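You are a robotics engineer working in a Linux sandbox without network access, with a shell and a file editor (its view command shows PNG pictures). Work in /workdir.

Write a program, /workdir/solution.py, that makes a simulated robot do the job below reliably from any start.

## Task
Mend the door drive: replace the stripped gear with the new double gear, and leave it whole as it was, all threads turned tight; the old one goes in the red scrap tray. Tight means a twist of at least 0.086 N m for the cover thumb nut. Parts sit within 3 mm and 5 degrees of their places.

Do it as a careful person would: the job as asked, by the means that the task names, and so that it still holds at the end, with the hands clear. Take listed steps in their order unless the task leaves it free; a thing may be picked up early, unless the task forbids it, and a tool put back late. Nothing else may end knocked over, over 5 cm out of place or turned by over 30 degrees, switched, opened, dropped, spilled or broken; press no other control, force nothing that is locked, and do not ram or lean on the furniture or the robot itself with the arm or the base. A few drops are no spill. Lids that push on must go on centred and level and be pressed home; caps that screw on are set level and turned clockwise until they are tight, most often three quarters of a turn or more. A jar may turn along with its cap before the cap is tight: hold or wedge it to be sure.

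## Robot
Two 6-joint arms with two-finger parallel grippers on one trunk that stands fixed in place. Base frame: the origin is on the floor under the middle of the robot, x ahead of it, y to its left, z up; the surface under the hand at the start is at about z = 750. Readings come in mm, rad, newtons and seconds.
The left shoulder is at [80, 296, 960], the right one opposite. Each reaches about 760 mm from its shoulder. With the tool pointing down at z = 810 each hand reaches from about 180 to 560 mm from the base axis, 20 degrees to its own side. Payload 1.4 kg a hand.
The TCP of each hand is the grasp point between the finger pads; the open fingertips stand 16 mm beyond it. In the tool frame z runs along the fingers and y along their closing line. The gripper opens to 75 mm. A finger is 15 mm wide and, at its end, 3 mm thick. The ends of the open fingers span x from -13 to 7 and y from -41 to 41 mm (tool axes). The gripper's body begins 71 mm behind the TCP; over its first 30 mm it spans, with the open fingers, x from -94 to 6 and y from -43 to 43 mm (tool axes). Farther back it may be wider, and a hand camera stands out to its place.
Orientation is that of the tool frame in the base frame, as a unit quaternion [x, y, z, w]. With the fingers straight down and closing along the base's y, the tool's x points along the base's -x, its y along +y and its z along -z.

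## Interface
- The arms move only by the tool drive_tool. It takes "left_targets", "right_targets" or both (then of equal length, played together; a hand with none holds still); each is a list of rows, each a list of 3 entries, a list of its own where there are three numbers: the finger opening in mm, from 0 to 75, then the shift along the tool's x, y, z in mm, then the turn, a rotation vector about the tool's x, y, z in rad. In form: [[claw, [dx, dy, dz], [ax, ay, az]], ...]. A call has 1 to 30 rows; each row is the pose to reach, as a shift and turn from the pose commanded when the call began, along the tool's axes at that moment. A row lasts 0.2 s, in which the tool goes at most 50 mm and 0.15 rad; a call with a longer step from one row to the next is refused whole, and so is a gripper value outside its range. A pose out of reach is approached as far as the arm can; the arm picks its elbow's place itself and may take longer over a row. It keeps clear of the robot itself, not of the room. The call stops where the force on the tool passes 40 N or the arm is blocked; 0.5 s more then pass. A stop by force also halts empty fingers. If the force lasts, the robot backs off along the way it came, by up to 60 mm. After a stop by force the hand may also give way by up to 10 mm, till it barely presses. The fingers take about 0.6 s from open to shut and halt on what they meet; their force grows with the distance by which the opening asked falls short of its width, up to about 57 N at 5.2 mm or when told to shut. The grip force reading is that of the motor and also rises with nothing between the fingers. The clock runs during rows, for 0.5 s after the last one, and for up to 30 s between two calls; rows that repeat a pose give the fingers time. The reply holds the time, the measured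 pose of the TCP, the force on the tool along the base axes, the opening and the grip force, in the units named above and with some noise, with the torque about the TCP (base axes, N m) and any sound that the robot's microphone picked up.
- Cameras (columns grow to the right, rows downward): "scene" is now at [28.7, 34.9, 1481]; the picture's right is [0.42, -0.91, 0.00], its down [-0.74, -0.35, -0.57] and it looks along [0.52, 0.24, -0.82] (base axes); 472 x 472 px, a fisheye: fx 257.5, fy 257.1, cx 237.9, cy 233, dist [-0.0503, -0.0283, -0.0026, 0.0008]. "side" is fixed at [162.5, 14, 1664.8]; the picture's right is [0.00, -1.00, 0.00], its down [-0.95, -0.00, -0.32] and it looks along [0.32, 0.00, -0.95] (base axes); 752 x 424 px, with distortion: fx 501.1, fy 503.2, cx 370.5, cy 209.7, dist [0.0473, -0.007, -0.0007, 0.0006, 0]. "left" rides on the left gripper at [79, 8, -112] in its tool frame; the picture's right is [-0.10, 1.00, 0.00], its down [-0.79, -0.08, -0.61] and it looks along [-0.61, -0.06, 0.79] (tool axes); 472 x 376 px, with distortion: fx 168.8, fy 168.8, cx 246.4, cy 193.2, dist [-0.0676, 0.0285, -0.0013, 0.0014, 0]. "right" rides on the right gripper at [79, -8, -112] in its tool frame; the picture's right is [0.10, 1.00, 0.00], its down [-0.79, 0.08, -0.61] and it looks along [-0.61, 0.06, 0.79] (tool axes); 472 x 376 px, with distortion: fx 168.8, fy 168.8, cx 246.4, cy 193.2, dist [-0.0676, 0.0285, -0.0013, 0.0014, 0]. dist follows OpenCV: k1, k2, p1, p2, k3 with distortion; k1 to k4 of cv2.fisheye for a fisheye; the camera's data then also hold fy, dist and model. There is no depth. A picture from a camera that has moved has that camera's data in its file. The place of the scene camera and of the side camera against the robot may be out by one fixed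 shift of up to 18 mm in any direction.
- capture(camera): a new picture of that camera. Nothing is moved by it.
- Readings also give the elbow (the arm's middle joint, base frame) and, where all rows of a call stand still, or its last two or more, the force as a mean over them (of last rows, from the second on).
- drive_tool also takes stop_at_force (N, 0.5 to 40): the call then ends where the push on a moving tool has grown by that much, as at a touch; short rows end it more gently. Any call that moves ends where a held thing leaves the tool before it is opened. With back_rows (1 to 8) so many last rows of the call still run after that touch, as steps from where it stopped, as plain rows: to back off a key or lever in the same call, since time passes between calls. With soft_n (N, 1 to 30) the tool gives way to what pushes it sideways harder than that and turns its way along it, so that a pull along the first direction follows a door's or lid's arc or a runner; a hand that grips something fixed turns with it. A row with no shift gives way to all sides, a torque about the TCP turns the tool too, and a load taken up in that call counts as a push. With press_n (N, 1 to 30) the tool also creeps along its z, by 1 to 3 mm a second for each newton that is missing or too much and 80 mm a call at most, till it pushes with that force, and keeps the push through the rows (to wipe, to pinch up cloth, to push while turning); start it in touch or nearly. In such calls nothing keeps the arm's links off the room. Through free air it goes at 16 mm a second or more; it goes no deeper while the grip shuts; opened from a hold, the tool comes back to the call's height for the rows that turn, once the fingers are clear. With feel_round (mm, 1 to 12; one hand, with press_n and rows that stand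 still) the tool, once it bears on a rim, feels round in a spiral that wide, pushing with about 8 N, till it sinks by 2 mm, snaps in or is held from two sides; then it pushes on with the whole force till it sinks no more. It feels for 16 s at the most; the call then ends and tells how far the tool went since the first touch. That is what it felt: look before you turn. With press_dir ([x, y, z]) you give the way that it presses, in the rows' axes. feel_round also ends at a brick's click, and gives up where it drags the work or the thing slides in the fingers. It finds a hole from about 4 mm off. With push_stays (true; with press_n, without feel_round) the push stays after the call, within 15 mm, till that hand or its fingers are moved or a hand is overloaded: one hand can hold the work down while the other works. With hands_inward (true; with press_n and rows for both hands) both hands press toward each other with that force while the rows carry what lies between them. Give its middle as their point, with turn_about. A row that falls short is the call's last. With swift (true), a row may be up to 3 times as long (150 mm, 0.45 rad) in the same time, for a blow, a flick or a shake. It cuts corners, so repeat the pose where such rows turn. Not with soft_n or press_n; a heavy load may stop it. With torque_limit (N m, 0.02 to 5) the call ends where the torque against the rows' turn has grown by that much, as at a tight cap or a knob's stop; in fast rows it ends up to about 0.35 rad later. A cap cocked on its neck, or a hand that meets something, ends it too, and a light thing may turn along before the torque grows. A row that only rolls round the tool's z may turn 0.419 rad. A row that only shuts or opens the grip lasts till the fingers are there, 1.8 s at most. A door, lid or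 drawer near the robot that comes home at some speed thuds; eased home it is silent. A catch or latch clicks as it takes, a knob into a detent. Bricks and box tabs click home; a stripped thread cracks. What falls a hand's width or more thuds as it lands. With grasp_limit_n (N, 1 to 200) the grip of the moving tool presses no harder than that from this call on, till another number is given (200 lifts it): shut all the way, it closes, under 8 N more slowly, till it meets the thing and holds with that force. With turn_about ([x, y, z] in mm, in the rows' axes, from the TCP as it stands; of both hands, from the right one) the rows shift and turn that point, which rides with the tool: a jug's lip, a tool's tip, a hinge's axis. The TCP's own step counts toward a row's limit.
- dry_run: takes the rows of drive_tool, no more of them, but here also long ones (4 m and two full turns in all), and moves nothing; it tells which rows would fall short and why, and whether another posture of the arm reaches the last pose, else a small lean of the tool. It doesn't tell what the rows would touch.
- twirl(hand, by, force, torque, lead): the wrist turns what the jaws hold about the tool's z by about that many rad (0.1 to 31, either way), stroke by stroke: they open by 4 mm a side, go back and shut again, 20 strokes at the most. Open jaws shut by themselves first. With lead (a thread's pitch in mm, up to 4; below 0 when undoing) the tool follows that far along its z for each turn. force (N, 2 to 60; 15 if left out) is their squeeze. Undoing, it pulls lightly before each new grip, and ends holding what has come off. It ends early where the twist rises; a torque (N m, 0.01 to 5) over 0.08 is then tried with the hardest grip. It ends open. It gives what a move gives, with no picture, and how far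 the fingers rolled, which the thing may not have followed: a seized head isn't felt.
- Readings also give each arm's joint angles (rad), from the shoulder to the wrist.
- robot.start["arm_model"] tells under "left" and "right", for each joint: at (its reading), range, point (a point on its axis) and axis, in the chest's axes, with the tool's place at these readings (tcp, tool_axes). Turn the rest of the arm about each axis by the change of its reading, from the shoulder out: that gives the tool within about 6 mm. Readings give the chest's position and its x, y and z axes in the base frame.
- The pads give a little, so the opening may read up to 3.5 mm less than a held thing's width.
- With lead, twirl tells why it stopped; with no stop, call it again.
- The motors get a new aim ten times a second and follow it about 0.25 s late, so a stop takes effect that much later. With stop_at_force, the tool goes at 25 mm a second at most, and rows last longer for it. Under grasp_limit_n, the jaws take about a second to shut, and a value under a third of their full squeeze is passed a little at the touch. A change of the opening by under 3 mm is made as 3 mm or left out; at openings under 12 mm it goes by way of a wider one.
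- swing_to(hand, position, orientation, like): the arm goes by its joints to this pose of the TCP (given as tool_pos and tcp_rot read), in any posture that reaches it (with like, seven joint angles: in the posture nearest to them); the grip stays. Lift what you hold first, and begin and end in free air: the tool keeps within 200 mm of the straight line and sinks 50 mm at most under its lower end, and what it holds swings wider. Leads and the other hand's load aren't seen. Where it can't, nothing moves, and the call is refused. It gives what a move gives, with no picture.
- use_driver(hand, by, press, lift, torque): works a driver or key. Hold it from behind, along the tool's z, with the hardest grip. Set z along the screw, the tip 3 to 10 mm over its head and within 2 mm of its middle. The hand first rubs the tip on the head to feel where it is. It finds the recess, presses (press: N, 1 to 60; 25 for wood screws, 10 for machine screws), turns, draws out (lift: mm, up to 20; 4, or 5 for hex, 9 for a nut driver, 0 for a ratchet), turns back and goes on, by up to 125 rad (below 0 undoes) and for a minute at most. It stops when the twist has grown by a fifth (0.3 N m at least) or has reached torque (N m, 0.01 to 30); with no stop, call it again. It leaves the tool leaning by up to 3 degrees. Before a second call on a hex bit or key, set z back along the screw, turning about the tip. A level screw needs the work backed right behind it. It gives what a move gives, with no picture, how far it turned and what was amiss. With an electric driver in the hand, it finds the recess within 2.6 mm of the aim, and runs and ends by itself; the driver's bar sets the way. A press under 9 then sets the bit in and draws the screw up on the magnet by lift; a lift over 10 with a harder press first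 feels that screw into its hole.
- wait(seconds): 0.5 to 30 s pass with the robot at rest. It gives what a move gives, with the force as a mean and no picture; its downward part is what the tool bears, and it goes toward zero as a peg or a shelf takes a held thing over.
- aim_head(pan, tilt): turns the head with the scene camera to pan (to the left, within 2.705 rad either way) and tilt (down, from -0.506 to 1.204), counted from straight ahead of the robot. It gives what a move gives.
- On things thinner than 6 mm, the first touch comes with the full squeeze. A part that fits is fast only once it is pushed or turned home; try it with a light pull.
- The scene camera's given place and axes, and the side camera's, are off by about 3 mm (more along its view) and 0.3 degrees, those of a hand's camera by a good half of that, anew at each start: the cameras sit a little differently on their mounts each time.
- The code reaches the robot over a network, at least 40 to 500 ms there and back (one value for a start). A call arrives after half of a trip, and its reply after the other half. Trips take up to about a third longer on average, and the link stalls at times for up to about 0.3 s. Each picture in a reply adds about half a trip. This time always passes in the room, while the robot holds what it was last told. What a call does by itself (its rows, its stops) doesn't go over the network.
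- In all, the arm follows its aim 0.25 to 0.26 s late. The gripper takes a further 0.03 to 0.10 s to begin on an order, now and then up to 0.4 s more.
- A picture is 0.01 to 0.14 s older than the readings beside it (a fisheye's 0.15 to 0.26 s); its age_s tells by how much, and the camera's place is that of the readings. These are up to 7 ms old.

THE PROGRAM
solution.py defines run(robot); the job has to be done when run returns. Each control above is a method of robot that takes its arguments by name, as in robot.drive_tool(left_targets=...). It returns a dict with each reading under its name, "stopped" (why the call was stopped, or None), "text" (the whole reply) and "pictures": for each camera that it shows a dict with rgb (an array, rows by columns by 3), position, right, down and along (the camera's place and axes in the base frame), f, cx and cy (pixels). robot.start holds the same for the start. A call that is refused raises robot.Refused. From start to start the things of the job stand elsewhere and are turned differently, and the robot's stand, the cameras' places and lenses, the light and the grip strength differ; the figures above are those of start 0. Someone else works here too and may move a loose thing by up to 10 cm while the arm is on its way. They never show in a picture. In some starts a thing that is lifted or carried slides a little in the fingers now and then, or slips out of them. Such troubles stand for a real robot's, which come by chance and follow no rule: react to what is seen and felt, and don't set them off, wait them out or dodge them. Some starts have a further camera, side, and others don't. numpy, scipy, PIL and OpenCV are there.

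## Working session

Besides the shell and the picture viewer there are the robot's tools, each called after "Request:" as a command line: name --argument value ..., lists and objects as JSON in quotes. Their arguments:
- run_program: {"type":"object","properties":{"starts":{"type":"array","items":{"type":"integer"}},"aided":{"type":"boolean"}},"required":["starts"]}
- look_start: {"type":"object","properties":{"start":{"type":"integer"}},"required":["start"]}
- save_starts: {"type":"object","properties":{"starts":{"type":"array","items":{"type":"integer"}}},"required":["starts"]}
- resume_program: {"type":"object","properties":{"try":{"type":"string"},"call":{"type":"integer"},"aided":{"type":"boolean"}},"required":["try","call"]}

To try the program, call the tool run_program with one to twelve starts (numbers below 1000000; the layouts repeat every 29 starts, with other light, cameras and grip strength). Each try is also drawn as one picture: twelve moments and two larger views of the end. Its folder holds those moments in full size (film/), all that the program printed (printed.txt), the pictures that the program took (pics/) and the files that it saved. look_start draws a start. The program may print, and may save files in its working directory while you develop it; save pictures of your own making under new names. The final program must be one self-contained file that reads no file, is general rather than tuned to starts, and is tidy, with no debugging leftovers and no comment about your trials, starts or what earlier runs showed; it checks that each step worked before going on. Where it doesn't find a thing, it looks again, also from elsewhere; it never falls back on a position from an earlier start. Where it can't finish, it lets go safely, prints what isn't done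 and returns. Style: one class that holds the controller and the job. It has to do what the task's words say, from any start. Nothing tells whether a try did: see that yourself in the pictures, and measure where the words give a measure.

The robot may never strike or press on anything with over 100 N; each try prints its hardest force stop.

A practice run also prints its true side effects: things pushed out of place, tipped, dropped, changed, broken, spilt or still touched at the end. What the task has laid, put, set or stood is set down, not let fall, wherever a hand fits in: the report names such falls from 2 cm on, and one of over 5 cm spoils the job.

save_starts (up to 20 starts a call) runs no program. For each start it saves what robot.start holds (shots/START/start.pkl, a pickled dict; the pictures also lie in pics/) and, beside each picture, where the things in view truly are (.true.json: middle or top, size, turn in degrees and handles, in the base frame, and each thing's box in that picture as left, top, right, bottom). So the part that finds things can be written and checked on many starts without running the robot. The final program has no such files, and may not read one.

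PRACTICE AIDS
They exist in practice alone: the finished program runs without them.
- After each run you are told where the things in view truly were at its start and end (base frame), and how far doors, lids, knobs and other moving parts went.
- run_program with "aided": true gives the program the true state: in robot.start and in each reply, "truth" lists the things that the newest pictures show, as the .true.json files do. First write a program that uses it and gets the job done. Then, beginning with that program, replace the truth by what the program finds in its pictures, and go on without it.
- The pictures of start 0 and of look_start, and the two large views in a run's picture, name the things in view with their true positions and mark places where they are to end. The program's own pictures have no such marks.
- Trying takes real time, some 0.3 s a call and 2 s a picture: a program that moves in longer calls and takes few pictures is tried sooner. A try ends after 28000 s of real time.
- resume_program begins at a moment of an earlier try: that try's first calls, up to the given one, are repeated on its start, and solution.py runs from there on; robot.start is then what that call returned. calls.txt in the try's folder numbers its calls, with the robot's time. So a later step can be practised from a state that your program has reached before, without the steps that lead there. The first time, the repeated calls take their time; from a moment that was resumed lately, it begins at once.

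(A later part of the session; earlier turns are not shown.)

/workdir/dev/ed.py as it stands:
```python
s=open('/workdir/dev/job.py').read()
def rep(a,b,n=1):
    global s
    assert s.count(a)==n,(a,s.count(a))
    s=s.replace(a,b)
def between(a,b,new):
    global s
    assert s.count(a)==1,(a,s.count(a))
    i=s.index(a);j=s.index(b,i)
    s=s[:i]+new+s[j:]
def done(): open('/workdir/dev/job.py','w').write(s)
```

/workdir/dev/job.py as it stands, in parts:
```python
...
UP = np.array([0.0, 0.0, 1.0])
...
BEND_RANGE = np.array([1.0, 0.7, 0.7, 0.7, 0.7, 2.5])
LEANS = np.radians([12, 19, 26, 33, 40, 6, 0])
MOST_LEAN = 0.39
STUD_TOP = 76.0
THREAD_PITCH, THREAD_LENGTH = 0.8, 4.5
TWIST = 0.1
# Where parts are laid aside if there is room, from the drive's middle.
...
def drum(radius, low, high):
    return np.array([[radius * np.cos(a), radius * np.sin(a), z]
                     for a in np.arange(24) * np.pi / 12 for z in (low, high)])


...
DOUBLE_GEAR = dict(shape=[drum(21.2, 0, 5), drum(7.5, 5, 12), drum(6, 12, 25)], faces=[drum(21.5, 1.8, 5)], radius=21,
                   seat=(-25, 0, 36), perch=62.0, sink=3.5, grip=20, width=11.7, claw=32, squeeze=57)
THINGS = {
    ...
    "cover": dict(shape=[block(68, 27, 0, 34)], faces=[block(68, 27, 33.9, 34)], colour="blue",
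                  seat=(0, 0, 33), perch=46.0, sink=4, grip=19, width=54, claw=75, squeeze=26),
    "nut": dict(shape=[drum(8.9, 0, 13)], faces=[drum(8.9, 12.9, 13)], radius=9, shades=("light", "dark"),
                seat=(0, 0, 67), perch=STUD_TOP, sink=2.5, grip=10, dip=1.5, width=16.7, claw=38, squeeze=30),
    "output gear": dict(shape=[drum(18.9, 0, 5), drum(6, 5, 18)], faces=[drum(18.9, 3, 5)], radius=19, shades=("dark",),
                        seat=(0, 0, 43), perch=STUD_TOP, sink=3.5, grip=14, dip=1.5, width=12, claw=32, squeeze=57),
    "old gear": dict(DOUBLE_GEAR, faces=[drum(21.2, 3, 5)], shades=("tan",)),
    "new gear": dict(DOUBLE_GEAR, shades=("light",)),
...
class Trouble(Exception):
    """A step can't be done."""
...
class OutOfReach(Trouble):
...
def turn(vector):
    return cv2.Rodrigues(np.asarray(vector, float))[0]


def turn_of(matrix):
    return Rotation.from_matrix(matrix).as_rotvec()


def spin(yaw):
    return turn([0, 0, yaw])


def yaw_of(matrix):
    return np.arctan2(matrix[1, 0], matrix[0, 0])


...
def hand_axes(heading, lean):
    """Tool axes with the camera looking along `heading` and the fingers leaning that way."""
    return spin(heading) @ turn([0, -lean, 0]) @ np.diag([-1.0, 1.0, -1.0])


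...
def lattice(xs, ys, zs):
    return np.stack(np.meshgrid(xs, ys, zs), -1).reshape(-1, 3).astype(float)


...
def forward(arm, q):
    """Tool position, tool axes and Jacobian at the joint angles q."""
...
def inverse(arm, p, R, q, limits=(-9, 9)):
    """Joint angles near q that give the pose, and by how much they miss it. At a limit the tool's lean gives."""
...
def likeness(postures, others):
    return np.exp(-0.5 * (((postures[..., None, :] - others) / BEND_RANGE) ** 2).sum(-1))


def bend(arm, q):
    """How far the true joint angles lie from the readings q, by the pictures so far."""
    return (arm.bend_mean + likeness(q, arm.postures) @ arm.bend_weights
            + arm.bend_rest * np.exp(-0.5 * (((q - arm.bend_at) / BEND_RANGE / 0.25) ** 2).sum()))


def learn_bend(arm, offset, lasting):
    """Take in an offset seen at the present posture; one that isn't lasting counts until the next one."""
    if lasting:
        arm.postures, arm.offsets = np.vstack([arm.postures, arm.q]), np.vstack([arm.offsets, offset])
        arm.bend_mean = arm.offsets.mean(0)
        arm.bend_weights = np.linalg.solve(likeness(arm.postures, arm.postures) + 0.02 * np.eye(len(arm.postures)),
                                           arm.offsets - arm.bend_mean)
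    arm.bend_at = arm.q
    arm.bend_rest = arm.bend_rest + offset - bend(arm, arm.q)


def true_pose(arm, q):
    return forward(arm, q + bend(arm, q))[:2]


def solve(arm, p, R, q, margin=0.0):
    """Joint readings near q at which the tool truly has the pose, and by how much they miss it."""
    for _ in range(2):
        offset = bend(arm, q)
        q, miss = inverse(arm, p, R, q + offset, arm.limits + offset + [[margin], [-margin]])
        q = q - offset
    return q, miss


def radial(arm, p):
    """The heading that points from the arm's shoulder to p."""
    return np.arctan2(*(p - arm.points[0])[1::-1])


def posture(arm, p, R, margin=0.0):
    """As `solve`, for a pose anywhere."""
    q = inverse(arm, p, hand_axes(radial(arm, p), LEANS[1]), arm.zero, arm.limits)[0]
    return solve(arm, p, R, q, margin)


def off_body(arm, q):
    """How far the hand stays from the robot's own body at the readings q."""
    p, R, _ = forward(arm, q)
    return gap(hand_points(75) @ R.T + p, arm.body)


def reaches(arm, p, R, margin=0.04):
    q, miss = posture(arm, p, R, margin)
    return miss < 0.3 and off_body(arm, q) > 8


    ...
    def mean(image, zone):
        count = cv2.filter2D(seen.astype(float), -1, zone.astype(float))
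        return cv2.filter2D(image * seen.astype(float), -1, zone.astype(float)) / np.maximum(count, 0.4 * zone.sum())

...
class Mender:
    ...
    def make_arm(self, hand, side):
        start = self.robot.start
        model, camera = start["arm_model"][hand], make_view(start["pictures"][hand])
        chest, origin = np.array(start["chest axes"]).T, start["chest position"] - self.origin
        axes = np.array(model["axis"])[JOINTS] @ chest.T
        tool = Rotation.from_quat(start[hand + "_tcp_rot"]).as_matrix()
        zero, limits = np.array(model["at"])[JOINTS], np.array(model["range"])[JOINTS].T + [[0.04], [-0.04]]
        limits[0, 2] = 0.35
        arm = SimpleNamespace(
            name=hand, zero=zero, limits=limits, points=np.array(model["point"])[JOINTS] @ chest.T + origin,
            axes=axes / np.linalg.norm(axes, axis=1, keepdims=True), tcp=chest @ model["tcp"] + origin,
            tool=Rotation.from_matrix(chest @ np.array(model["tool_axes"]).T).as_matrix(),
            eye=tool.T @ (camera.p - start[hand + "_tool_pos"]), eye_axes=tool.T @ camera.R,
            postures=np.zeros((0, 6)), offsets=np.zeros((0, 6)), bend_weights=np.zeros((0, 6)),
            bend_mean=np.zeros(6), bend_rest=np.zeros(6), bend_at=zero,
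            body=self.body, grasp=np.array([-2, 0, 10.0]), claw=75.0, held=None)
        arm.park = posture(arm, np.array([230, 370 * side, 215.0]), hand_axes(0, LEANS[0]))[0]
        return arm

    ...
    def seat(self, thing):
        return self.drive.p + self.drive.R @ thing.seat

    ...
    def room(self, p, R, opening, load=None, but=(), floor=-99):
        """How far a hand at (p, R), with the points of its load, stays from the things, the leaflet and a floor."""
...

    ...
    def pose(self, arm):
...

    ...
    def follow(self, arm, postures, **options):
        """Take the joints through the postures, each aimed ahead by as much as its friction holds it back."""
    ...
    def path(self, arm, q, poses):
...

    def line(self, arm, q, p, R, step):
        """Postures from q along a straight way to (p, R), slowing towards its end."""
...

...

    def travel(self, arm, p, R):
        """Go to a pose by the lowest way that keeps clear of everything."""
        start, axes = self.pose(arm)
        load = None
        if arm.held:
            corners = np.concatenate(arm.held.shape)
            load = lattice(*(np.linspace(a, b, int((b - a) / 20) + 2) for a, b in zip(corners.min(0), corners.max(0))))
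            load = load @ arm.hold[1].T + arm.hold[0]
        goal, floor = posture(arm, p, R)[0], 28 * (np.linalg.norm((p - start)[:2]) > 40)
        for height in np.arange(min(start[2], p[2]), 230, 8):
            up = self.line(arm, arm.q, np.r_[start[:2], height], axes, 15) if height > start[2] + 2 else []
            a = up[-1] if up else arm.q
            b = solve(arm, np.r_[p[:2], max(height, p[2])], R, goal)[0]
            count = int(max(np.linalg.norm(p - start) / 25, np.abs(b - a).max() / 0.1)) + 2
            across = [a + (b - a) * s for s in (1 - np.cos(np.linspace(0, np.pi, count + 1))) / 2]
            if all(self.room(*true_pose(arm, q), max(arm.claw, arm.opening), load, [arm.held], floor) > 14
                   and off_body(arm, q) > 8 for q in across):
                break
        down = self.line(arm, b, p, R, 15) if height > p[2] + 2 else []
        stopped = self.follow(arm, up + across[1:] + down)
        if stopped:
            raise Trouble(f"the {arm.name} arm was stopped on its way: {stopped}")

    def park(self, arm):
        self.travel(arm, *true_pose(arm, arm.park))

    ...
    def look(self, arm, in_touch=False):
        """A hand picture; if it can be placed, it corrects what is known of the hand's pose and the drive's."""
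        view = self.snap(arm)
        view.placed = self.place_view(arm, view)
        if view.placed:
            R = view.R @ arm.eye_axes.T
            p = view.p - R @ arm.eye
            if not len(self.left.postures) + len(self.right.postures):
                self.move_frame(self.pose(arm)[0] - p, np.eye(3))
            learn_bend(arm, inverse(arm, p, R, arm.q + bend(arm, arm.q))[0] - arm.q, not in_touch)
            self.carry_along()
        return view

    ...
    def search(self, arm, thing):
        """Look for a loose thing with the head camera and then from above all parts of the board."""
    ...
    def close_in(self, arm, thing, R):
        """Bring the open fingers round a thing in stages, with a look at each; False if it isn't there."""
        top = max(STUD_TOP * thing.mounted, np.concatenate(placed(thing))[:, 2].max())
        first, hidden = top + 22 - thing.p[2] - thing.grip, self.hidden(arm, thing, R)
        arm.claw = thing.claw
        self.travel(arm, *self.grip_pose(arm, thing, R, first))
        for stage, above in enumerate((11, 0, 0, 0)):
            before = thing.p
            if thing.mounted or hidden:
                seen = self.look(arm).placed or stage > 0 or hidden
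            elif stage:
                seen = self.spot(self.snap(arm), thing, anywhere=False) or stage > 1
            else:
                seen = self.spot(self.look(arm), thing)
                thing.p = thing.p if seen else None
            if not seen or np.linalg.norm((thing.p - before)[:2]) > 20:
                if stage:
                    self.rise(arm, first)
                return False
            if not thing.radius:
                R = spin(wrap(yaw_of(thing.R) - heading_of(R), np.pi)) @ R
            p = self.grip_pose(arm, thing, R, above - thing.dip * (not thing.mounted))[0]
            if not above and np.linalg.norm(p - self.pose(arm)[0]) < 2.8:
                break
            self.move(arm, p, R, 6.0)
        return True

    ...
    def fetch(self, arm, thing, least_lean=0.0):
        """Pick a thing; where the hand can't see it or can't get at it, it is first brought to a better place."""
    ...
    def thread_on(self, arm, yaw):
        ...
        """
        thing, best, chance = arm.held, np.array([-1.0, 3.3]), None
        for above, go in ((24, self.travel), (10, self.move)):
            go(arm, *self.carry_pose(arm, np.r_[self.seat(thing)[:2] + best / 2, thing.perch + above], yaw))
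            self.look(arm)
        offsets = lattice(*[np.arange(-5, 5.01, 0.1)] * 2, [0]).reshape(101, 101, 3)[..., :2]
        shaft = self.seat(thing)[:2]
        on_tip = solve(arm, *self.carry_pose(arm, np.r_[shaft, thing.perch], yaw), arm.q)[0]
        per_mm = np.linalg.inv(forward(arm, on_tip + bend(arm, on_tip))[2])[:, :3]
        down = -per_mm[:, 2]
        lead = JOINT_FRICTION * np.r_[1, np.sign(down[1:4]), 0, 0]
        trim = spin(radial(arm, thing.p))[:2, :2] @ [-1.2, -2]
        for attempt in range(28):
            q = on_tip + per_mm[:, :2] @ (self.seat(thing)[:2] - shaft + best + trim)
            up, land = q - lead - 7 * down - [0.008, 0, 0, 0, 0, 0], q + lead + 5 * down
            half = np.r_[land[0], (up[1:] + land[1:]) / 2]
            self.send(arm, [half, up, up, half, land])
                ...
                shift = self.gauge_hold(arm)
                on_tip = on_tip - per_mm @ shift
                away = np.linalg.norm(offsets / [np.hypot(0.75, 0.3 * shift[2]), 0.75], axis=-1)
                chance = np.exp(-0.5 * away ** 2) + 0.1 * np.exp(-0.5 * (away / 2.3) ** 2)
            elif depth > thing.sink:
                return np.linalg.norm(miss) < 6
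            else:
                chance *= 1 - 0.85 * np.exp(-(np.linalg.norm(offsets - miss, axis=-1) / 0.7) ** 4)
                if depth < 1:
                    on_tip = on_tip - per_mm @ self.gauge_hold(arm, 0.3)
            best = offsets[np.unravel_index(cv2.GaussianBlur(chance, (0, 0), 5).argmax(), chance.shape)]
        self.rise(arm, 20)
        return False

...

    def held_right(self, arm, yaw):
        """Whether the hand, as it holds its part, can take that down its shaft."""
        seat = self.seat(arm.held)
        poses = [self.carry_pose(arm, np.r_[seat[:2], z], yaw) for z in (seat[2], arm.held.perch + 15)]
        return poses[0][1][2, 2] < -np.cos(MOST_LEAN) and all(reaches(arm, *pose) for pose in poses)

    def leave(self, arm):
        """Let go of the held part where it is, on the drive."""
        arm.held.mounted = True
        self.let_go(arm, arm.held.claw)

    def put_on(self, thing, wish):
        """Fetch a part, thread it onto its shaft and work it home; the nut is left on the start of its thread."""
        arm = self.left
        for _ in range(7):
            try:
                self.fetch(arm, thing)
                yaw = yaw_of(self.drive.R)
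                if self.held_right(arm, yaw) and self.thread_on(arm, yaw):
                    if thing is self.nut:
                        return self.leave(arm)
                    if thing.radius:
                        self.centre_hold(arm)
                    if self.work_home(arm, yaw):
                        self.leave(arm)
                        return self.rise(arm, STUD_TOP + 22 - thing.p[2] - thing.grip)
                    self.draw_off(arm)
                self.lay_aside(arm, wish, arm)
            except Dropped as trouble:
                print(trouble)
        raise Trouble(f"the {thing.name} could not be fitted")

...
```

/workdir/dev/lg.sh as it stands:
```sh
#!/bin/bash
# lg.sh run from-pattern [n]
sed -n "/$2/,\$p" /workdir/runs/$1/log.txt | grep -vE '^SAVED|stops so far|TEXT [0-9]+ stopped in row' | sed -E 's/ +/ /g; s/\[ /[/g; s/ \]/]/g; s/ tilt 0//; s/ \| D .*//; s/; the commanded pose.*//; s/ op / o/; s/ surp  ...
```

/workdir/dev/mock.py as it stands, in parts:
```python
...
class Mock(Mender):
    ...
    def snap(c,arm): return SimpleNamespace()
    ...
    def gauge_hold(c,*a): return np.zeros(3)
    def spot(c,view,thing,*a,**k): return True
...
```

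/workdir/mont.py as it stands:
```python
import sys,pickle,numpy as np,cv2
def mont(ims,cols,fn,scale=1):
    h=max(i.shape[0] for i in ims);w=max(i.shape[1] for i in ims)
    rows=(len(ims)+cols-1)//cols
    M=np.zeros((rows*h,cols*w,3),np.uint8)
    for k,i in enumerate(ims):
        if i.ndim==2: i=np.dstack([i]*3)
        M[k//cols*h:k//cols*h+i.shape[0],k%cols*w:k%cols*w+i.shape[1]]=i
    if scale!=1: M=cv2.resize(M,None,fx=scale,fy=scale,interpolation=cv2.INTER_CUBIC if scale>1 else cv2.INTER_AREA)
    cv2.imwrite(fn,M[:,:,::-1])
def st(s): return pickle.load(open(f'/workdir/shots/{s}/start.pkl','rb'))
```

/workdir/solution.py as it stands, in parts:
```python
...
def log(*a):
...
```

```bash
cd /workdir; for s in 61 15; do dev/lg.sh 021_start$s '== fit the cover' 70 150 | awk '/== screw/{exit} {print}' | grep -v "spot True" | cut -c1-150 | awk 'NR<5 || /TEXT|STOP|work_home|lay_aside|overlook|gauge/ || 1' | tail -22; done
```

```text
===== fit the cover
230 432s close_in G [2.1 -72.5 51.] h 0.02 s[0.5 1.1 0.8] 0.80 0.65 o75.0 | cover [3.5 -71.7 -3.7] 1.1 true [4. -75. 0.] 1
 STOP 237 stopped in row 7 (left hand): the held thing left the tool
242 459s overlook G [7.1 -78.8 97.4] h -0.01 s[2.6 -0.5 1.] 0.80 0.60 o74.7 | cover [4.7 -77.2 -0.] 5.4 true [5. -80. 0.] 6
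244 461s close_in G [6.3 -83.3 51.] h 0.10 s[-0.8 0. -1.7] 0.92 0.84 o74.7 | cover [7.6 -80.8 -2.2] 5.7 true [5. -80. 0.] 6
254 476s thread_on G [2.3 27.2 86.2] h 0.01 s[1.5 -0.9 -0.1] 0.93 1.00 o53.8 | cover [1.6 27.1 67.5] 0.4 true [0. 27. 68.] 1 tilt 1
256 478s thread_on G [-0.5 28. 71.8] h 0.01 s[-0.4 0.2 -0.1] 1.00 1.00 o53.8 | cover [-1.3 27.8 53.1] 0.5 true [-3. 28. 54.] 1 tilt 1
259 481s thread_on G [-0.5 30.8 64.] h 0.01 s[-2.4 1.5 0.8] 0.99 0.98 o53.8 | cover [-1.1 30.7 45.3] 0.5 true [-2. 31. 46.] 1 tilt 1
 gauge [-0.6 0. 0.7]
262 485s thread_on G [1.4 27.6 54.9] h 0.01 s[-0.3 0.2 -0.6] 1.00 1.00 o53.8 | cover [0.2 27.5 36.9] 0.3 true [-1. 27. 37.] 0 tilt 1
264 486s work_home G [1.4 27.7 54.9] h 0.01 s[-0.2 -0.2 0.8] 1.00 1.00 o53.8 | cover [0.2 27.6 36.8] 0.5 true [-1. 27. 37.] 1 tilt 1
266 488s work_home G [1.4 27.9 54.8] h 0.04 s[-0.1 0.1 0.1] 0.99 1.00 o53.8 | cover [-0. 28. 36.8] 2.0 true [-1. 28. 37.] 2 tilt 1
268 491s work_home G [1.4 27.9 54.8] h -0.02 s[2. -1.2 0.] 1.00 1.00 o53.8 | cover [0.1 28.1 36.8] -1.2 true [-1. 28. 37.] -1 tilt 1
270 493s work_home G [1.6 28.1 54.8] h 0.01 s[-2.1 1.1 -0.5] 1.00 1.00 o53.8 | cover [0.2 28.1 36.8] 0.5 true [0. 28. 37.] 1 tilt 1
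272 495s work_home G [1.6 28.3 54.8] h 0.01 s[2.5 -1.3 0.5] 1.00 1.00 o53.8 | cover [0.1 28.2 36.8] 0.8 true [0. 28. 37.] 1 tilt 1
274 497s work_home G [0.5 28.5 53.2] h 0.03 s[0.8 -0.5 -1.1] 1.00 1.00 o53.8 | cover [-0.6 28.4 35.2] 1.5 true [-1. 28. 35.] 2 tilt 1
276 499s work_home G [0.6 27.8 51.5] h 0.01 s[-3.4 2.3 0.4] 1.00 1.00 o53.8 | cover [-0.5 27.8 33.5] 0.3 true [-1. 28. 34.] 0 tilt 1
 nut [-139. 65. -0.5] -144 0 | cover [-1. 28. 33.] 0 0 | output gear [-1. 28. 43.] 5 0 | old gear [-130. -77. -0.5] 1 0 | new gear [-26. 28. 35.5] 27 
===== fit the cover
224 373s close_in G [12.3 -71.9 53.3] h 0.05 s[0.9 0.9 0.] 0.75 0.53 o74.9 | cover [12.9 -72.5 -3.] 2.3 true [9.9 -76.4 0.] 1
 STOP 231 stopped in row 7 (left hand): the held thing left the tool
238 402s overlook G [9. -76.8 98.8] h -0.00 s[-0.2 0.9 0.2] 0.80 0.60 o74.9 | cover [11. -75.6 -0.] 0.7 true [7.8 -78.5 0.] -1
240 404s close_in G [9. -79.1 58.1] h -0.03 s[0.4 2.5 2.8] 0.72 0.51 o74.9 | cover [9.2 -78.6 -2.7] -1.2 true [7.8 -78.5 0.] -1
248 415s thread_on G [-5.7 35.4 80.] h -0.02 s[-0.2 3.9 -2.9] 0.89 0.81 o53.5 | cover [-2.9 35.1 64.2] -1.0 true [-3.5 31.8 66.] -1 tilt 1
250 417s thread_on G [-4.1 30.5 72.9] h -0.01 s[-0.1 0. 0.1] 0.99 0.98 o53.5 | cover [-1.2 30.3 57.1] -0.6 true [-2.1 27.6 58.] -1 tilt 1
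253 419s thread_on G [-3.9 29.6 60.8] h -0.01 s[0. 0.1 1.1] 0.98 0.96 o53.5 | cover [-0.9 29.6 45.1] -0.7 true [-1.4 26.9 46.] -1 tilt 1
256 422s thread_on G [-6.3 33.2 61.] h -0.01 s[-0.4 -0.4 0.] 0.99 0.98 o53.5 | cover [-3.5 33.3 45.3] -0.5 true [-4.2 31.1 46.] 0 tilt 1
 gauge [-0.7 0.1 0.7]
258 424s thread_on G [-0.2 30.2 61.] h -0.02 s[0.3 -0.2 0.1] 0.99 0.98 o53.5 | cover [2.1 30.4 46.] -0.9 true [2.1 27.6 46.] -1 tilt 2
260 426s thread_on G [-3.2 30. 61.1] h -0.01 s[-0.1 -0.2 0.3] 0.98 0.96 o53.5 | cover [-1. 30.1 46.] -0.7 true [-1.4 28.3 46.] -1 tilt 2
262 428s thread_on G [-0.9 29.6 61.2] h -0.01 s[-0.1 -0.3 0.] 0.99 0.98 o53.5 | cover [1.4 29.8 46.2] -0.7 true [0.7 27.6 46.] -1 tilt 2
265 430s thread_on G [-4.1 30.5 52.5] h -0.01 s[0.3 -0.2 -0.2] 0.99 1.00 o53.5 | cover [-1.9 30.8 37.4] -0.6 true [-2.1 29. 37.] -1 tilt 2
267 432s work_home G [-4.2 30.5 52.3] h -0.01 s[-0. -1.7 0.1] 1.00 1.00 o53.5 | cover [-2.1 30.6 37.2] -0.5 true [-2.1 29. 37.] 0 tilt 2
269 434s work_home G [-3.5 30.3 49.] h 0.01 s[0.5 -0.6 -0.] 0.98 0.96 o53.5 | cover [-1.2 30.5 34.] 0.7 true [-0.7 29. 34.] 1 tilt 1
 nut [-135.8 26.9 -0.5] -108 0 | cover [-1.4 29.7 33.] 1 0 | output gear [-1.4 29.7 43.] 8 0 | old gear [-208.6 -54.4 -0.5] 0 0 | new gear [-26.2 29. 
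```

```bash
cd /workdir/dev; cat > t34.py <<'EOF'
import glob,re,os,sys
name=sys.argv[1];perch={'nut':76,'output gear':76,'new gear':62,'cover':46}[name]
num=r'\s*(-?[\d.]+)'
for run in sorted(glob.glob('/workdir/runs/021_*')+glob.glob('/workdir/runs/019_*')+glob.glob('/workdir/runs/017_*')):
    s=[];k=0
    for l in open(run+'/log.txt'):
        m=re.search(r'thread_on .*\| '+name+r' est \['+num*3+r'\s*\].* true \['+num*3,l)
        if m:
            k+=1;x=[float(v) for v in m.groups()]
            if x[2]<perch+5: s.append('%.1f%s'%(perch-x[2],'' if perch-x[5]<1 else '(%.0f)'%(perch-x[5]+.4)))
        elif s and 'gauge' in l and k: s.append('g')
        elif 'thread_on' not in l and 'STOP' not in l and 'TEXT' not in l and k: k=0;s.append('|')
    if s: print(os.path.basename(run)[1:].replace('_start',' '),' '.join(s))
EOF
python t34.py nut
```

```text
17 4 4.8(5) g -0.1(5) -0.6(4) -0.4(4) -0.3(4) -0.3(4) -0.1(4) 0.0(4) 0.3(4) -3.3 g 8.6(9) |
17 8 -2.1 g -0.2 4.5(5) |
19 12 -0.7 g 0.2 4.6(5) |
19 20 -1.3 g 4.6(5) |
19 27 0.1 g 4.6(5) |
19 38 5.5(5) 5.4(5) 1.2 g 0.2 0.3 4.6(5) |
19 39 -0.9 -0.6 g 0.3 0.3 0.2 0.2 0.3 0.3 0.2 0.1 0.3 0.2 4.6(5) |
19 45 -4.7 -0.7 -0.4 g 5.0(5) |
19 47 1.5 g 0.2 0.4 0.2 -0.9 3.9(5) |
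19 51 -1.8 g 0.0 0.2 4.5(5) |
19 6 4.7(5) 0.9 g 0.0 0.2 4.5(5) |
21 11 2.7(5) -1.7 -1.7 g 0.3 0.3 4.7(5) |
21 14 -0.5 -0.3 g 4.5(5) |
21 15 4.3(5) 4.3(5) 4.4(5) -0.1 g 0.3 4.5(5) |
21 23 -0.2 g 0.0 4.5(5) |
21 24 -0.9 -0.6 g 0.1 0.3 0.2 0.5 4.7(5) |
21 25 -2.6 g 0.4 4.7(5) |
21 49 -0.3 g 4.5(5) |
21 61 -1.9 g 4.4(5) |
21 74 -2.8 g 0.0 0.6 1.1 0.9 5.3(5) |
21 75 0.0 0.1 g 0.2 0.4 4.7(5) |
21 84 -0.7 0.0 g 0.2 0.3 1.6 1.6 1.9 2.2 2.6 |
```

```bash
cd /workdir/dev; for n in 'new gear' 'output gear' cover; do echo "## $n"; python t34.py "$n" | cut -c1-200; done
```

```text
## new gear
17 19 -1.3 g 10.5(11) |
17 4 -3.6 g -3.0 g 0.6 2.5 | -2.2 g 0.1 9.3(10) |
17 8 -1.4 g 0.2 8.8(9) |
19 12 -0.7 g 0.2 11.5(12) |
19 20 0.5 g 9.4(10) |
19 27 0.5 g 0.2 0.1 8.8(9) |
19 32 1.1 g 11.3(12) |
19 38 0.9 g 8.8(9) |
19 39 1.7 g 0.1 0.1 0.1 9.1(10) |
19 45 0.8 g 0.3 9.0(9) |
19 46 -0.1 g 0.0 11.2(12) |
19 47 -0.2 g 0.0 11.0(12) |
19 51 2.0 g 0.1 8.6(9) |
19 55 -0.3 g 0.1 9.0(9) |
19 6 0.5 g 11.5(12) |
21 11 0.6 g 8.6(9) |
21 14 -0.4 g 0.0 0.0 10.1(11) |
21 15 0.2 g 8.6(9) |
21 23 0.4 g 0.1 10.6(11) |
21 24 -0.3 g 9.4(10) |
21 25 -0.1 g 0.0 0.0 9.1(10) |
21 49 0.7 g 0.1 0.1 8.9(9) |
21 61 1.5 g 9.9(10) |
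21 74 0.4 g 0.0 0.2 0.2 0.3 0.2 10.8(11) |
21 75 2.8 2.9 g 0.2 11.3(12) |
21 84 1.0 g 0.1 0.1 0.2 8.6(9) |
## output gear
17 19 1.0 g 0.1 0.1 0.3 0.2 9.3(9) |
17 4 0.3 g 0.1 0.2 9.2(9) |
17 8 0.4 g 0.0 0.1 0.0 0.2 9.2(9) |
19 12 0.1 g 0.1 0.1 0.0 0.2 0.0 9.1(9) |
19 20 1.9 2.0 g 0.0 0.0 -0.1 9.0(9) |
19 27 -0.7 g 0.1 0.1 9.0(9) |
19 32 -4.8 -1.3 -1.3 g 9.0(9) |
19 38 -2.0 -2.0 g 0.1 8.5(8) |
19 39 -2.2 g 0.0 0.1 0.1 9.2(9) |
19 45 -2.1 g 0.1 0.1 9.1(9) |
19 46 -0.6 g 0.1 0.1 0.1 8.7(8) |
19 47 1.6 1.5 g 0.0 -0.1 0.1 0.1 0.1 0.0 0.0 8.9(9) |
19 51 -0.6 g 0.5 0.1 11.5(11) |
19 55 0.0 g 0.1 7.7(8) |
19 6 -0.6 g 8.9(9) |
21 11 -1.3 g 9.1(9) |
21 14 -2.5 g 0.0 9.1(9) |
21 15 -1.5 g 0.2 9.1(9) |
21 23 -0.3 g 0.1 0.1 9.1(9) |
21 24 0.5 g 0.0 12.1(12) |
21 25 0.1 g 0.2 0.0 0.1 0.2 0.1 9.0(9) |
21 49 -0.5 g 0.1 0.2 9.2(9) |
21 61 -1.6 g 0.1 0.2 0.1 0.2 9.1(9) |
21 74 0.1 g 9.0(9) |
21 75 -1.6 g 9.2(9) |
21 84 -2.0 -2.0 g 9.1(9) |
## cover
17 19 -4.2 -4.3 g 1.7 1.8 2.1 2.2 2.4 2.5 2.6 2.7 2.9 2.9 3.0 3.1 3.2 3.3 3.4 | -2.1 6.5(9) g 1.5(9) 1.5(9) 1.5(9) 5.5(13) |
17 4 -3.1 -0.2 g 1.7 13.5(12) |
17 8 -3.0 0.0 g 10.8(9) |
19 12 -3.2 g 9.1(9) |
19 20 -0.5 g 9.2(9) |
19 27 -0.6 g 0.3 9.3(9) |
19 32 0.7 g 0.1 0.2 0.2 0.3 0.3 0.4 0.3 0.3 0.3 0.3 0.2 0.2 0.2 0.3 0.3 0.3 0.2 0.2 0.3 0.2 0.2 0.3 0.2 0.0 0.2 0.1(1) 0.3(1) | 0.6 g 0.1 0.3 0.2 0.2 0.2 0.4 0.4 0.4 0.4 0.3 0.4 0.3 0.4 0.3 0.3 0.3 0.
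19 38 0.4 g 0.2 0.2 0.2 0.2 0.2 10.8(11) |
19 39 -0.4 -0.2 g 0.1 9.2(9) |
19 45 0.5 g 0.1 8.7(8) |
19 46 -0.2 g 0.2 0.2 9.2(9) |
19 47 -2.8 g 0.0 0.0 9.1(9) |
19 51 -0.1 g 9.1(9) |
19 55 -0.3 g 0.4 0.4 0.7 0.7 0.6 0.7 0.7 0.5 0.5 0.4 0.2 0.5 0.4 0.3 0.4 0.5 0.7 0.7 0.5 0.6 0.6 0.7 0.6 0.5 0.6 0.6 0.5 | -0.5 -0.6 g 0.3 0.8 0.7 0.5 0.5 0.5 0.5 0.4 0.4 0.3 0.3 0.5 0.4 0.6 0.8 0.7 0
19 6 -0.1 g 9.2(9) |
21 11 -0.3 g 0.4 9.4(9) |
21 14 9.5(9) 0.4 g 0.1 0.0 0.0 -0.1 0.1 9.1(9) |
21 15 0.9 0.7 g 0.0 0.0 -0.2 8.6(9) |
21 23 -0.6 g 0.3 9.3(9) |
21 24 -0.4 g 0.2 9.3(9) |
21 25 -0.3 g 9.3(9) |
21 49 -0.1 g 0.3 9.3(9) |
21 61 0.7 g 9.1(9) |
21 74 0.2 g 9.2(9) |
21 75 -2.7 -2.6 g 0.0 9.6(9) |
21 84 9.1(9) 0.1 g 0.2 10.9(11) |
```

```bash
cd /workdir; for s in 61 23 25; do echo "== $s"; sed -n '/== screw/,/== put the/p' runs/021_start$s/log.txt | grep -E 'turn |tighten|grasp G|TEXT' | sed -E 's/ +/ /g; s/lag \[.* ([-0-9.]+) ?\]/lag \1/; s/ rise [0-9.]+//; s/.*grasp G.*true \[[^]]*\] *(-?[0-9]+).*/\nY\1/; s/ turn [-0-9.]+>[-0-9.]+ got ([-0-9.]+) tw ([-0-9.]+) lag ([-0-9.]+) op ([0-9.]+) turns ([-0-9.]+)/ [\1 \2 t\5]/; s/ tighten \(np.float64\(([-0-9.]{1,5})[0-9]*\),\) ([-0-9.]{1,5}).*/ f\1 R\2/' | tr -d '\n' | sed 's/Y/\nY/g' | tail -14 | cut -c1-200; echo; done
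```

```text
== 61
Y142 [-0.63 0.076 t3.26]
Y-59 [-0.62 0.095 t2.70]
Y106 [-0.63 0.045 t2.15]
Y-95 [-0.62 0.046 t1.59]
Y69 [-0.62 0.083 t1.04]
Y-132 [-0.62 0.033 t0.48]
Y36 [-0.13 -0.043 t0.00] [-0.22 0.069 t-0.01] [-0.31 0.065 t-0.03] [-0.39 0.075 t-0.04] [-0.47 0.072 t-0.05] f0.067 R-0.01
Y-157 [2.73 -0.076 t-0.08] [2.67 0.271 t-0.09] [2.58 0.084 t-0.10] [2.50 0.041 t-0.11] [2.42 0.107 t-0.12] f0.067 R-0.00
Y177 [2.83 -0.064 t-0.13] [2.76 0.237 t-0.14] [2.68 0.150 t-0.15] [2.60 0.110 t-0.17] [2.52 0.131 t-0.18] f0.067 R0.022
Y164 [2.83 -0.080 t-0.19] [2.76 0.096 t-0.20] [2.68 0.055 t-0.21] [2.61 0.101 t-0.22] [2.53 0.140 t-0.23] f0.067 R0.036
Y147 [2.62 -0.098 t-0.28] [2.55 0.188 t-0.29] [2.48 0.162 t-0.30] [2.41 0.196 t-0.31] [2.33 0.207 t-0.32] f0.067 R0.087
Y133 [2.86 -0.037 t-0.32] [2.79 0.161 t-0.33] [2.71 0.180 t-0.35] [2.64 0.192 t-0.36] [2.57 0.125 t-0.37] f0.067 R0.067
Y115 [2.68 -0.140 t-0.40] [2.61 0.203 t-0.41] [2.54 0.145 t-0.42] [2.47 0.264 t-0.43] [2.39 0.196 t-0.44] f0.067 R0.103
Y103 [2.82 0.253 t-0.45] [2.75 0.193 t-0.46] [2.68 0.250 t-0.47] [2.61 0.237 t-0.48] f0.067 R0.126

== 23
Y138 [-1.36 0.013 t2.14]
Y-63 [-1.36 0.074 t1.58]
Y100 [-1.36 0.115 t1.03]
Y-100 [-1.35 0.112 t0.47]
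Y68 [-0.75 -0.050 t0.01] [-0.84 0.147 t-0.01] [-0.91 0.272 t-0.02] f0.06 R0.149
Y-95 [2.07 0.035 t-0.03] [2.00 0.128 t-0.04] [1.91 0.084 t-0.05] [1.84 0.119 t-0.07] f0.06 R0.003
Y-111 [2.10 -0.113 t-0.07] [2.02 0.179 t-0.09] [1.95 0.185 t-0.10] [1.87 0.174 t-0.11] [1.79 0.183 t-0.12] f0.06 R0.091
Y-125 [2.05 -0.045 t-0.14] [1.97 0.055 t-0.15] [1.89 0.047 t-0.16] [1.81 0.101 t-0.18] [1.73 0.147 t-0.19] f0.06 R0.056
Y-150 [2.12 -0.026 t-0.19] [2.04 0.047 t-0.21] [1.96 0.101 t-0.22] [1.88 0.087 t-0.23] [1.80 0.152 t-0.25] f0.06 R0.021
Y-171 [2.09 -0.096 t-0.26] [2.02 0.118 t-0.27] [1.94 0.167 t-0.28] [1.86 0.123 t-0.29] [1.78 0.181 t-0.30] f0.06 R0.050
Y174 [2.12 -0.072 t-0.31] [2.05 0.195 t-0.32] [1.97 0.111 t-0.33] [1.89 0.123 t-0.34] [1.81 0.162 t-0.35] f0.06 R0.027
Y163 [2.15 -0.007 t-0.36] [2.07 0.228 t-0.37] [1.99 0.139 t-0.38] [1.90 0.151 t-0.39] [1.82 0.152 t-0.40] f0.06 R0.064
Y144 [1.96 -0.128 t-0.43] [1.90 0.118 t-0.44] [1.83 0.190 t-0.46] [1.75 0.210 t-0.47] [1.67 0.183 t-0.48] f0.06 R0.101
Y131 [2.11 0.359 t-0.48] f0.06 R0.311

== 25
 spot True nut est [-147.2 9. 4.1] 0.4 true [-143.5 10.6 0.5] -108 tilt 0 265 grasp G [-148.2 9.5 12.9] op 16.5
Y-107 [-1.48 0.040 t5.49]
Y58 [-1.48 0.059 t4.93]
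Y-144 [-1.48 0.043 t4.37]
Y22 [-1.48 0.008 t3.81]
Y179 [-1.48 0.092 t3.26]
Y-15 [-1.48 0.039 t2.70]
Y143 [-1.48 0.067 t2.14]
Y-53 [-1.48 0.051 t1.58]
Y103 [-1.48 0.038 t1.03]
Y-91 [-1.48 0.079 t0.47]
Y66 [-1.37 -0.045 t-0.07] [-1.44 0.226 t-0.08] [-1.52 0.132 t-0.09] f0.050 R0.104
Y-123 [1.96 0.238 t-0.10] [1.89 0.310 t-0.11] f0.050 R0.182
```

```bash
cd /workdir/dev; cat > /tmp/e.py <<'EOF'
from ed import *
between('def bend(arm, q):','def radial(arm, p):','''def bend(arm, q):
    """The shift and the turn by which the tool is off at the readings q, by the pictures so far, as the arm points."""
    return (arm.bend_mean + likeness(q, arm.postures) @ arm.bend_weights
            + arm.bend_rest * np.exp(-0.5 * (((q - arm.bend_at) / BEND_RANGE / 0.25) ** 2).sum()))


def learn_bend(arm, p, R, lasting):
    """Take in the pose that the tool is seen to have; one that isn't lasting counts until the next one."""
    at, axes, _ = forward(arm, arm.q)
    offset = (np.array([p - at, turn_of(R @ axes.T)]) @ spin(radial(arm, at))).ravel()
    if lasting:
        arm.postures, arm.offsets = np.vstack([arm.postures, arm.q]), np.vstack([arm.offsets, offset])
        arm.bend_mean = arm.offsets.mean(0)
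        arm.bend_weights = np.linalg.solve(likeness(arm.postures, arm.postures) + 0.04 * np.eye(len(arm.postures)),
                                           arm.offsets - arm.bend_mean)
    arm.bend_at = arm.q
    arm.bend_rest = arm.bend_rest + offset - bend(arm, arm.q)


def true_pose(arm, q):
    p, R, _ = forward(arm, q)
    shift, tilt = bend(arm, q).reshape(2, 3) @ spin(radial(arm, p)).T
    return p + shift, turn(tilt) @ R


def solve(arm, p, R, q, margin=0.0):
    """Joint readings near q at which the tool truly has the pose, and by how much they miss it."""
    for _ in range(2):
        shift, tilt = bend(arm, q).reshape(2, 3) @ spin(radial(arm, forward(arm, q)[0])).T
        q, miss = inverse(arm, p - shift, turn(-tilt) @ R, q, arm.limits + [[margin], [-margin]])
    return q, miss


''')
rep("learn_bend(arm, inverse(arm, p, R, arm.q + bend(arm, arm.q))[0] - arm.q, not in_touch)","learn_bend(arm, p, R, not in_touch)")
rep("forward(arm, on_tip + bend(arm, on_tip))[2]","forward(arm, on_tip)[2]")
rep("limits[0, 2] = 0.35","limits[0, 2] = LEAST_ELBOW")
rep("MOST_LEAN = 0.39\n","MOST_LEAN = 0.39\n# With a straighter elbow the joints' friction reads as a large force.\nLEAST_ELBOW = 0.58\n")
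rep("grasp=np.array([-2, 0, 10.0])","grasp=np.array([0, 0, 10.0])")
rep("faces=[drum(18.9, 3, 5)]","faces=[drum(18.9, 2.4, 5)]")
rep('dict(DOUBLE_GEAR, faces=[drum(21.2, 3, 5)], shades=("tan",))','dict(DOUBLE_GEAR, faces=[drum(21.2, 1.8, 5)], dip=-1.5, shades=("tan",))')
rep("perch=62.0, sink=3.5","perch=62.0, sink=5")
rep("perch=46.0, sink=4,","perch=46.0, sink=5,")
rep("perch=STUD_TOP, sink=2.5","perch=STUD_TOP, sink=3.2")
rep("perch=STUD_TOP, sink=3.5","perch=STUD_TOP, sink=5")
rep('''                if depth < 1:
                    on_tip = on_tip - per_mm @ self.gauge_hold(arm, 0.3)
''','''                on_tip = on_tip - per_mm @ self.gauge_hold(arm, 0.6)
''')
rep("enumerate((11, 0, 0, 0))","enumerate((11, 0, 0, 0, 0))")
rep("seen = self.spot(self.snap(arm), thing, anywhere=False) or stage > 1","seen = self.spot(self.snap(arm), thing, anywhere=False, firmness=0.1 * stage ** 2) or stage > 1")
between('    def travel(self, arm, p, R):','    def park(self, arm):','''    def way(self, arm, p, R, spare):
        """Postures along the lowest way to a pose that keeps so far clear of everything."""
        start, axes = self.pose(arm)
        load = None
        if arm.held:
            corners = np.concatenate(arm.held.shape)
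            load = lattice(*(np.linspace(a, b, int((b - a) / 20) + 2) for a, b in zip(corners.min(0), corners.max(0))))
            load = load @ arm.hold[1].T + arm.hold[0]
        goal, floor = posture(arm, p, R)[0], 28 * (np.linalg.norm((p - start)[:2]) > 40)
        for height in np.arange(min(start[2], p[2]), 230, 8):
            up = self.line(arm, arm.q, np.r_[start[:2], height], axes, 15) if height > start[2] + 2 else []
            a = up[-1] if up else arm.q
            b = solve(arm, np.r_[p[:2], max(height, p[2])], R, goal)[0]
            count = int(max(np.linalg.norm(p - start) / 25, np.abs(b - a).max() / 0.1)) + 2
            across = [a + (b - a) * s for s in (1 - np.cos(np.linspace(0, np.pi, count + 1))) / 2]
            if all(self.room(*true_pose(arm, q), max(arm.claw, arm.opening), load, [arm.held], floor) > spare
                   and off_body(arm, q) > 8 for q in across):
                break
        return up + across[1:] + (self.line(arm, b, p, R, 15) if height > p[2] + 2 else [])

    def travel(self, arm, p, R):
        """Go to a pose; after a stop, by a higher way."""
        for spare in (14, 45):
            stopped = self.follow(arm, self.way(arm, p, R, spare))
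            if not stopped:
                return
        raise Trouble(f"the {arm.name} arm was stopped on its way: {stopped}")

''')
between('    def held_right(self, arm, yaw):','    def leave(self, arm):','''    def reaches_shaft(self, arm, thing, R):
        """Whether the hand, with these axes, can take a part all the way down its shaft."""
        point = np.r_[self.seat(thing)[:2], thing.grip] - R @ arm.grasp
        return all(reaches(arm, point + z * UP, R, 0) for z in (thing.seat[2], thing.perch + 12))

    def held_right(self, arm, yaw):
        R = spin(yaw) @ arm.hold[1].T
        return R[2, 2] < -np.cos(MOST_LEAN) and self.reaches_shaft(arm, arm.held, R)

''')
rep('''            try:
                self.fetch(arm, thing)
                yaw = yaw_of(self.drive.R)
''','''            try:
                lean = LEANS[0 if self.reaches_shaft(arm, thing, hand_axes(yaw_of(self.drive.R), LEANS[0] - 0.04)) else 1]
                self.fetch(arm, thing, lean)
                yaw = yaw_of(self.drive.R)
''')
done()
EOF
PYTHONPATH=. python /tmp/e.py; sed -n 60,200p mock.py
```

```text
    def close_in(c,arm,thing,R):
        c.target=thing;c.notes.append('%s h%.1f l%.0f'%(thing.name[:3],heading_of(R),np.degrees(np.arccos(-R[2,2]))));return super().close_in(arm,thing,R)
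    def set_down(c,arm,place,yaw,*a): c.notes.append('@%.0f,%.0f'%tuple(place[:2]));return super().set_down(arm,place,yaw,*a)
    def turn_nut(c,arm,b,*x,**k):
        if c.step.startswith('screw') and c.turns<0: c.tq=.25
        return super().turn_nut(arm,b,*x,**k)
    def rise(c,arm,by):
        if by==10 and c.turns<6: by=0.01
        return super().rise(arm,by)
    def nut_is_free(c,arm): return c.turns>6
    def steps(c):
        def w(n,f):
            def g(): c.step=n;f()
            return g
        return [(n,w(n,f)) for n,f in super().steps()]
if __name__=='__main__':
    import io,contextlib
    for n in map(int,sys.argv[1:]):
        t0=time.time();c=Mock(n);o=io.StringIO()
        with contextlib.redirect_stdout(o):
            try: c.run()
            except Exception: print('Stopped',traceback.format_exc())
        r=c.robot;txt=o.getvalue()
        print(n,'t %.0f calls %d cpu %.0f'%(r.t,r.calls,time.time()-t0),'new',c.true['new gear'][:2],' '.join(c.notes))
        if 'Stopped' in txt: print('   ',txt[txt.index('Stopped'):][:1500])
        if r.short: print('    short',{k:max(m for a,m in r.short if a==k) for k,_ in r.short})
        print('    room',{k:round(float(v),1) for k,v in r.minroom.items() if v<6 and k[1] not in('board','works','drive') and not(k[0] in('take off the nut','screw the nut tigh','take off the cover','fit the cover') and k[1] in('cover','old gear','output gear','new gear') and c.things[k[1]].mounted)},flush=True)
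```

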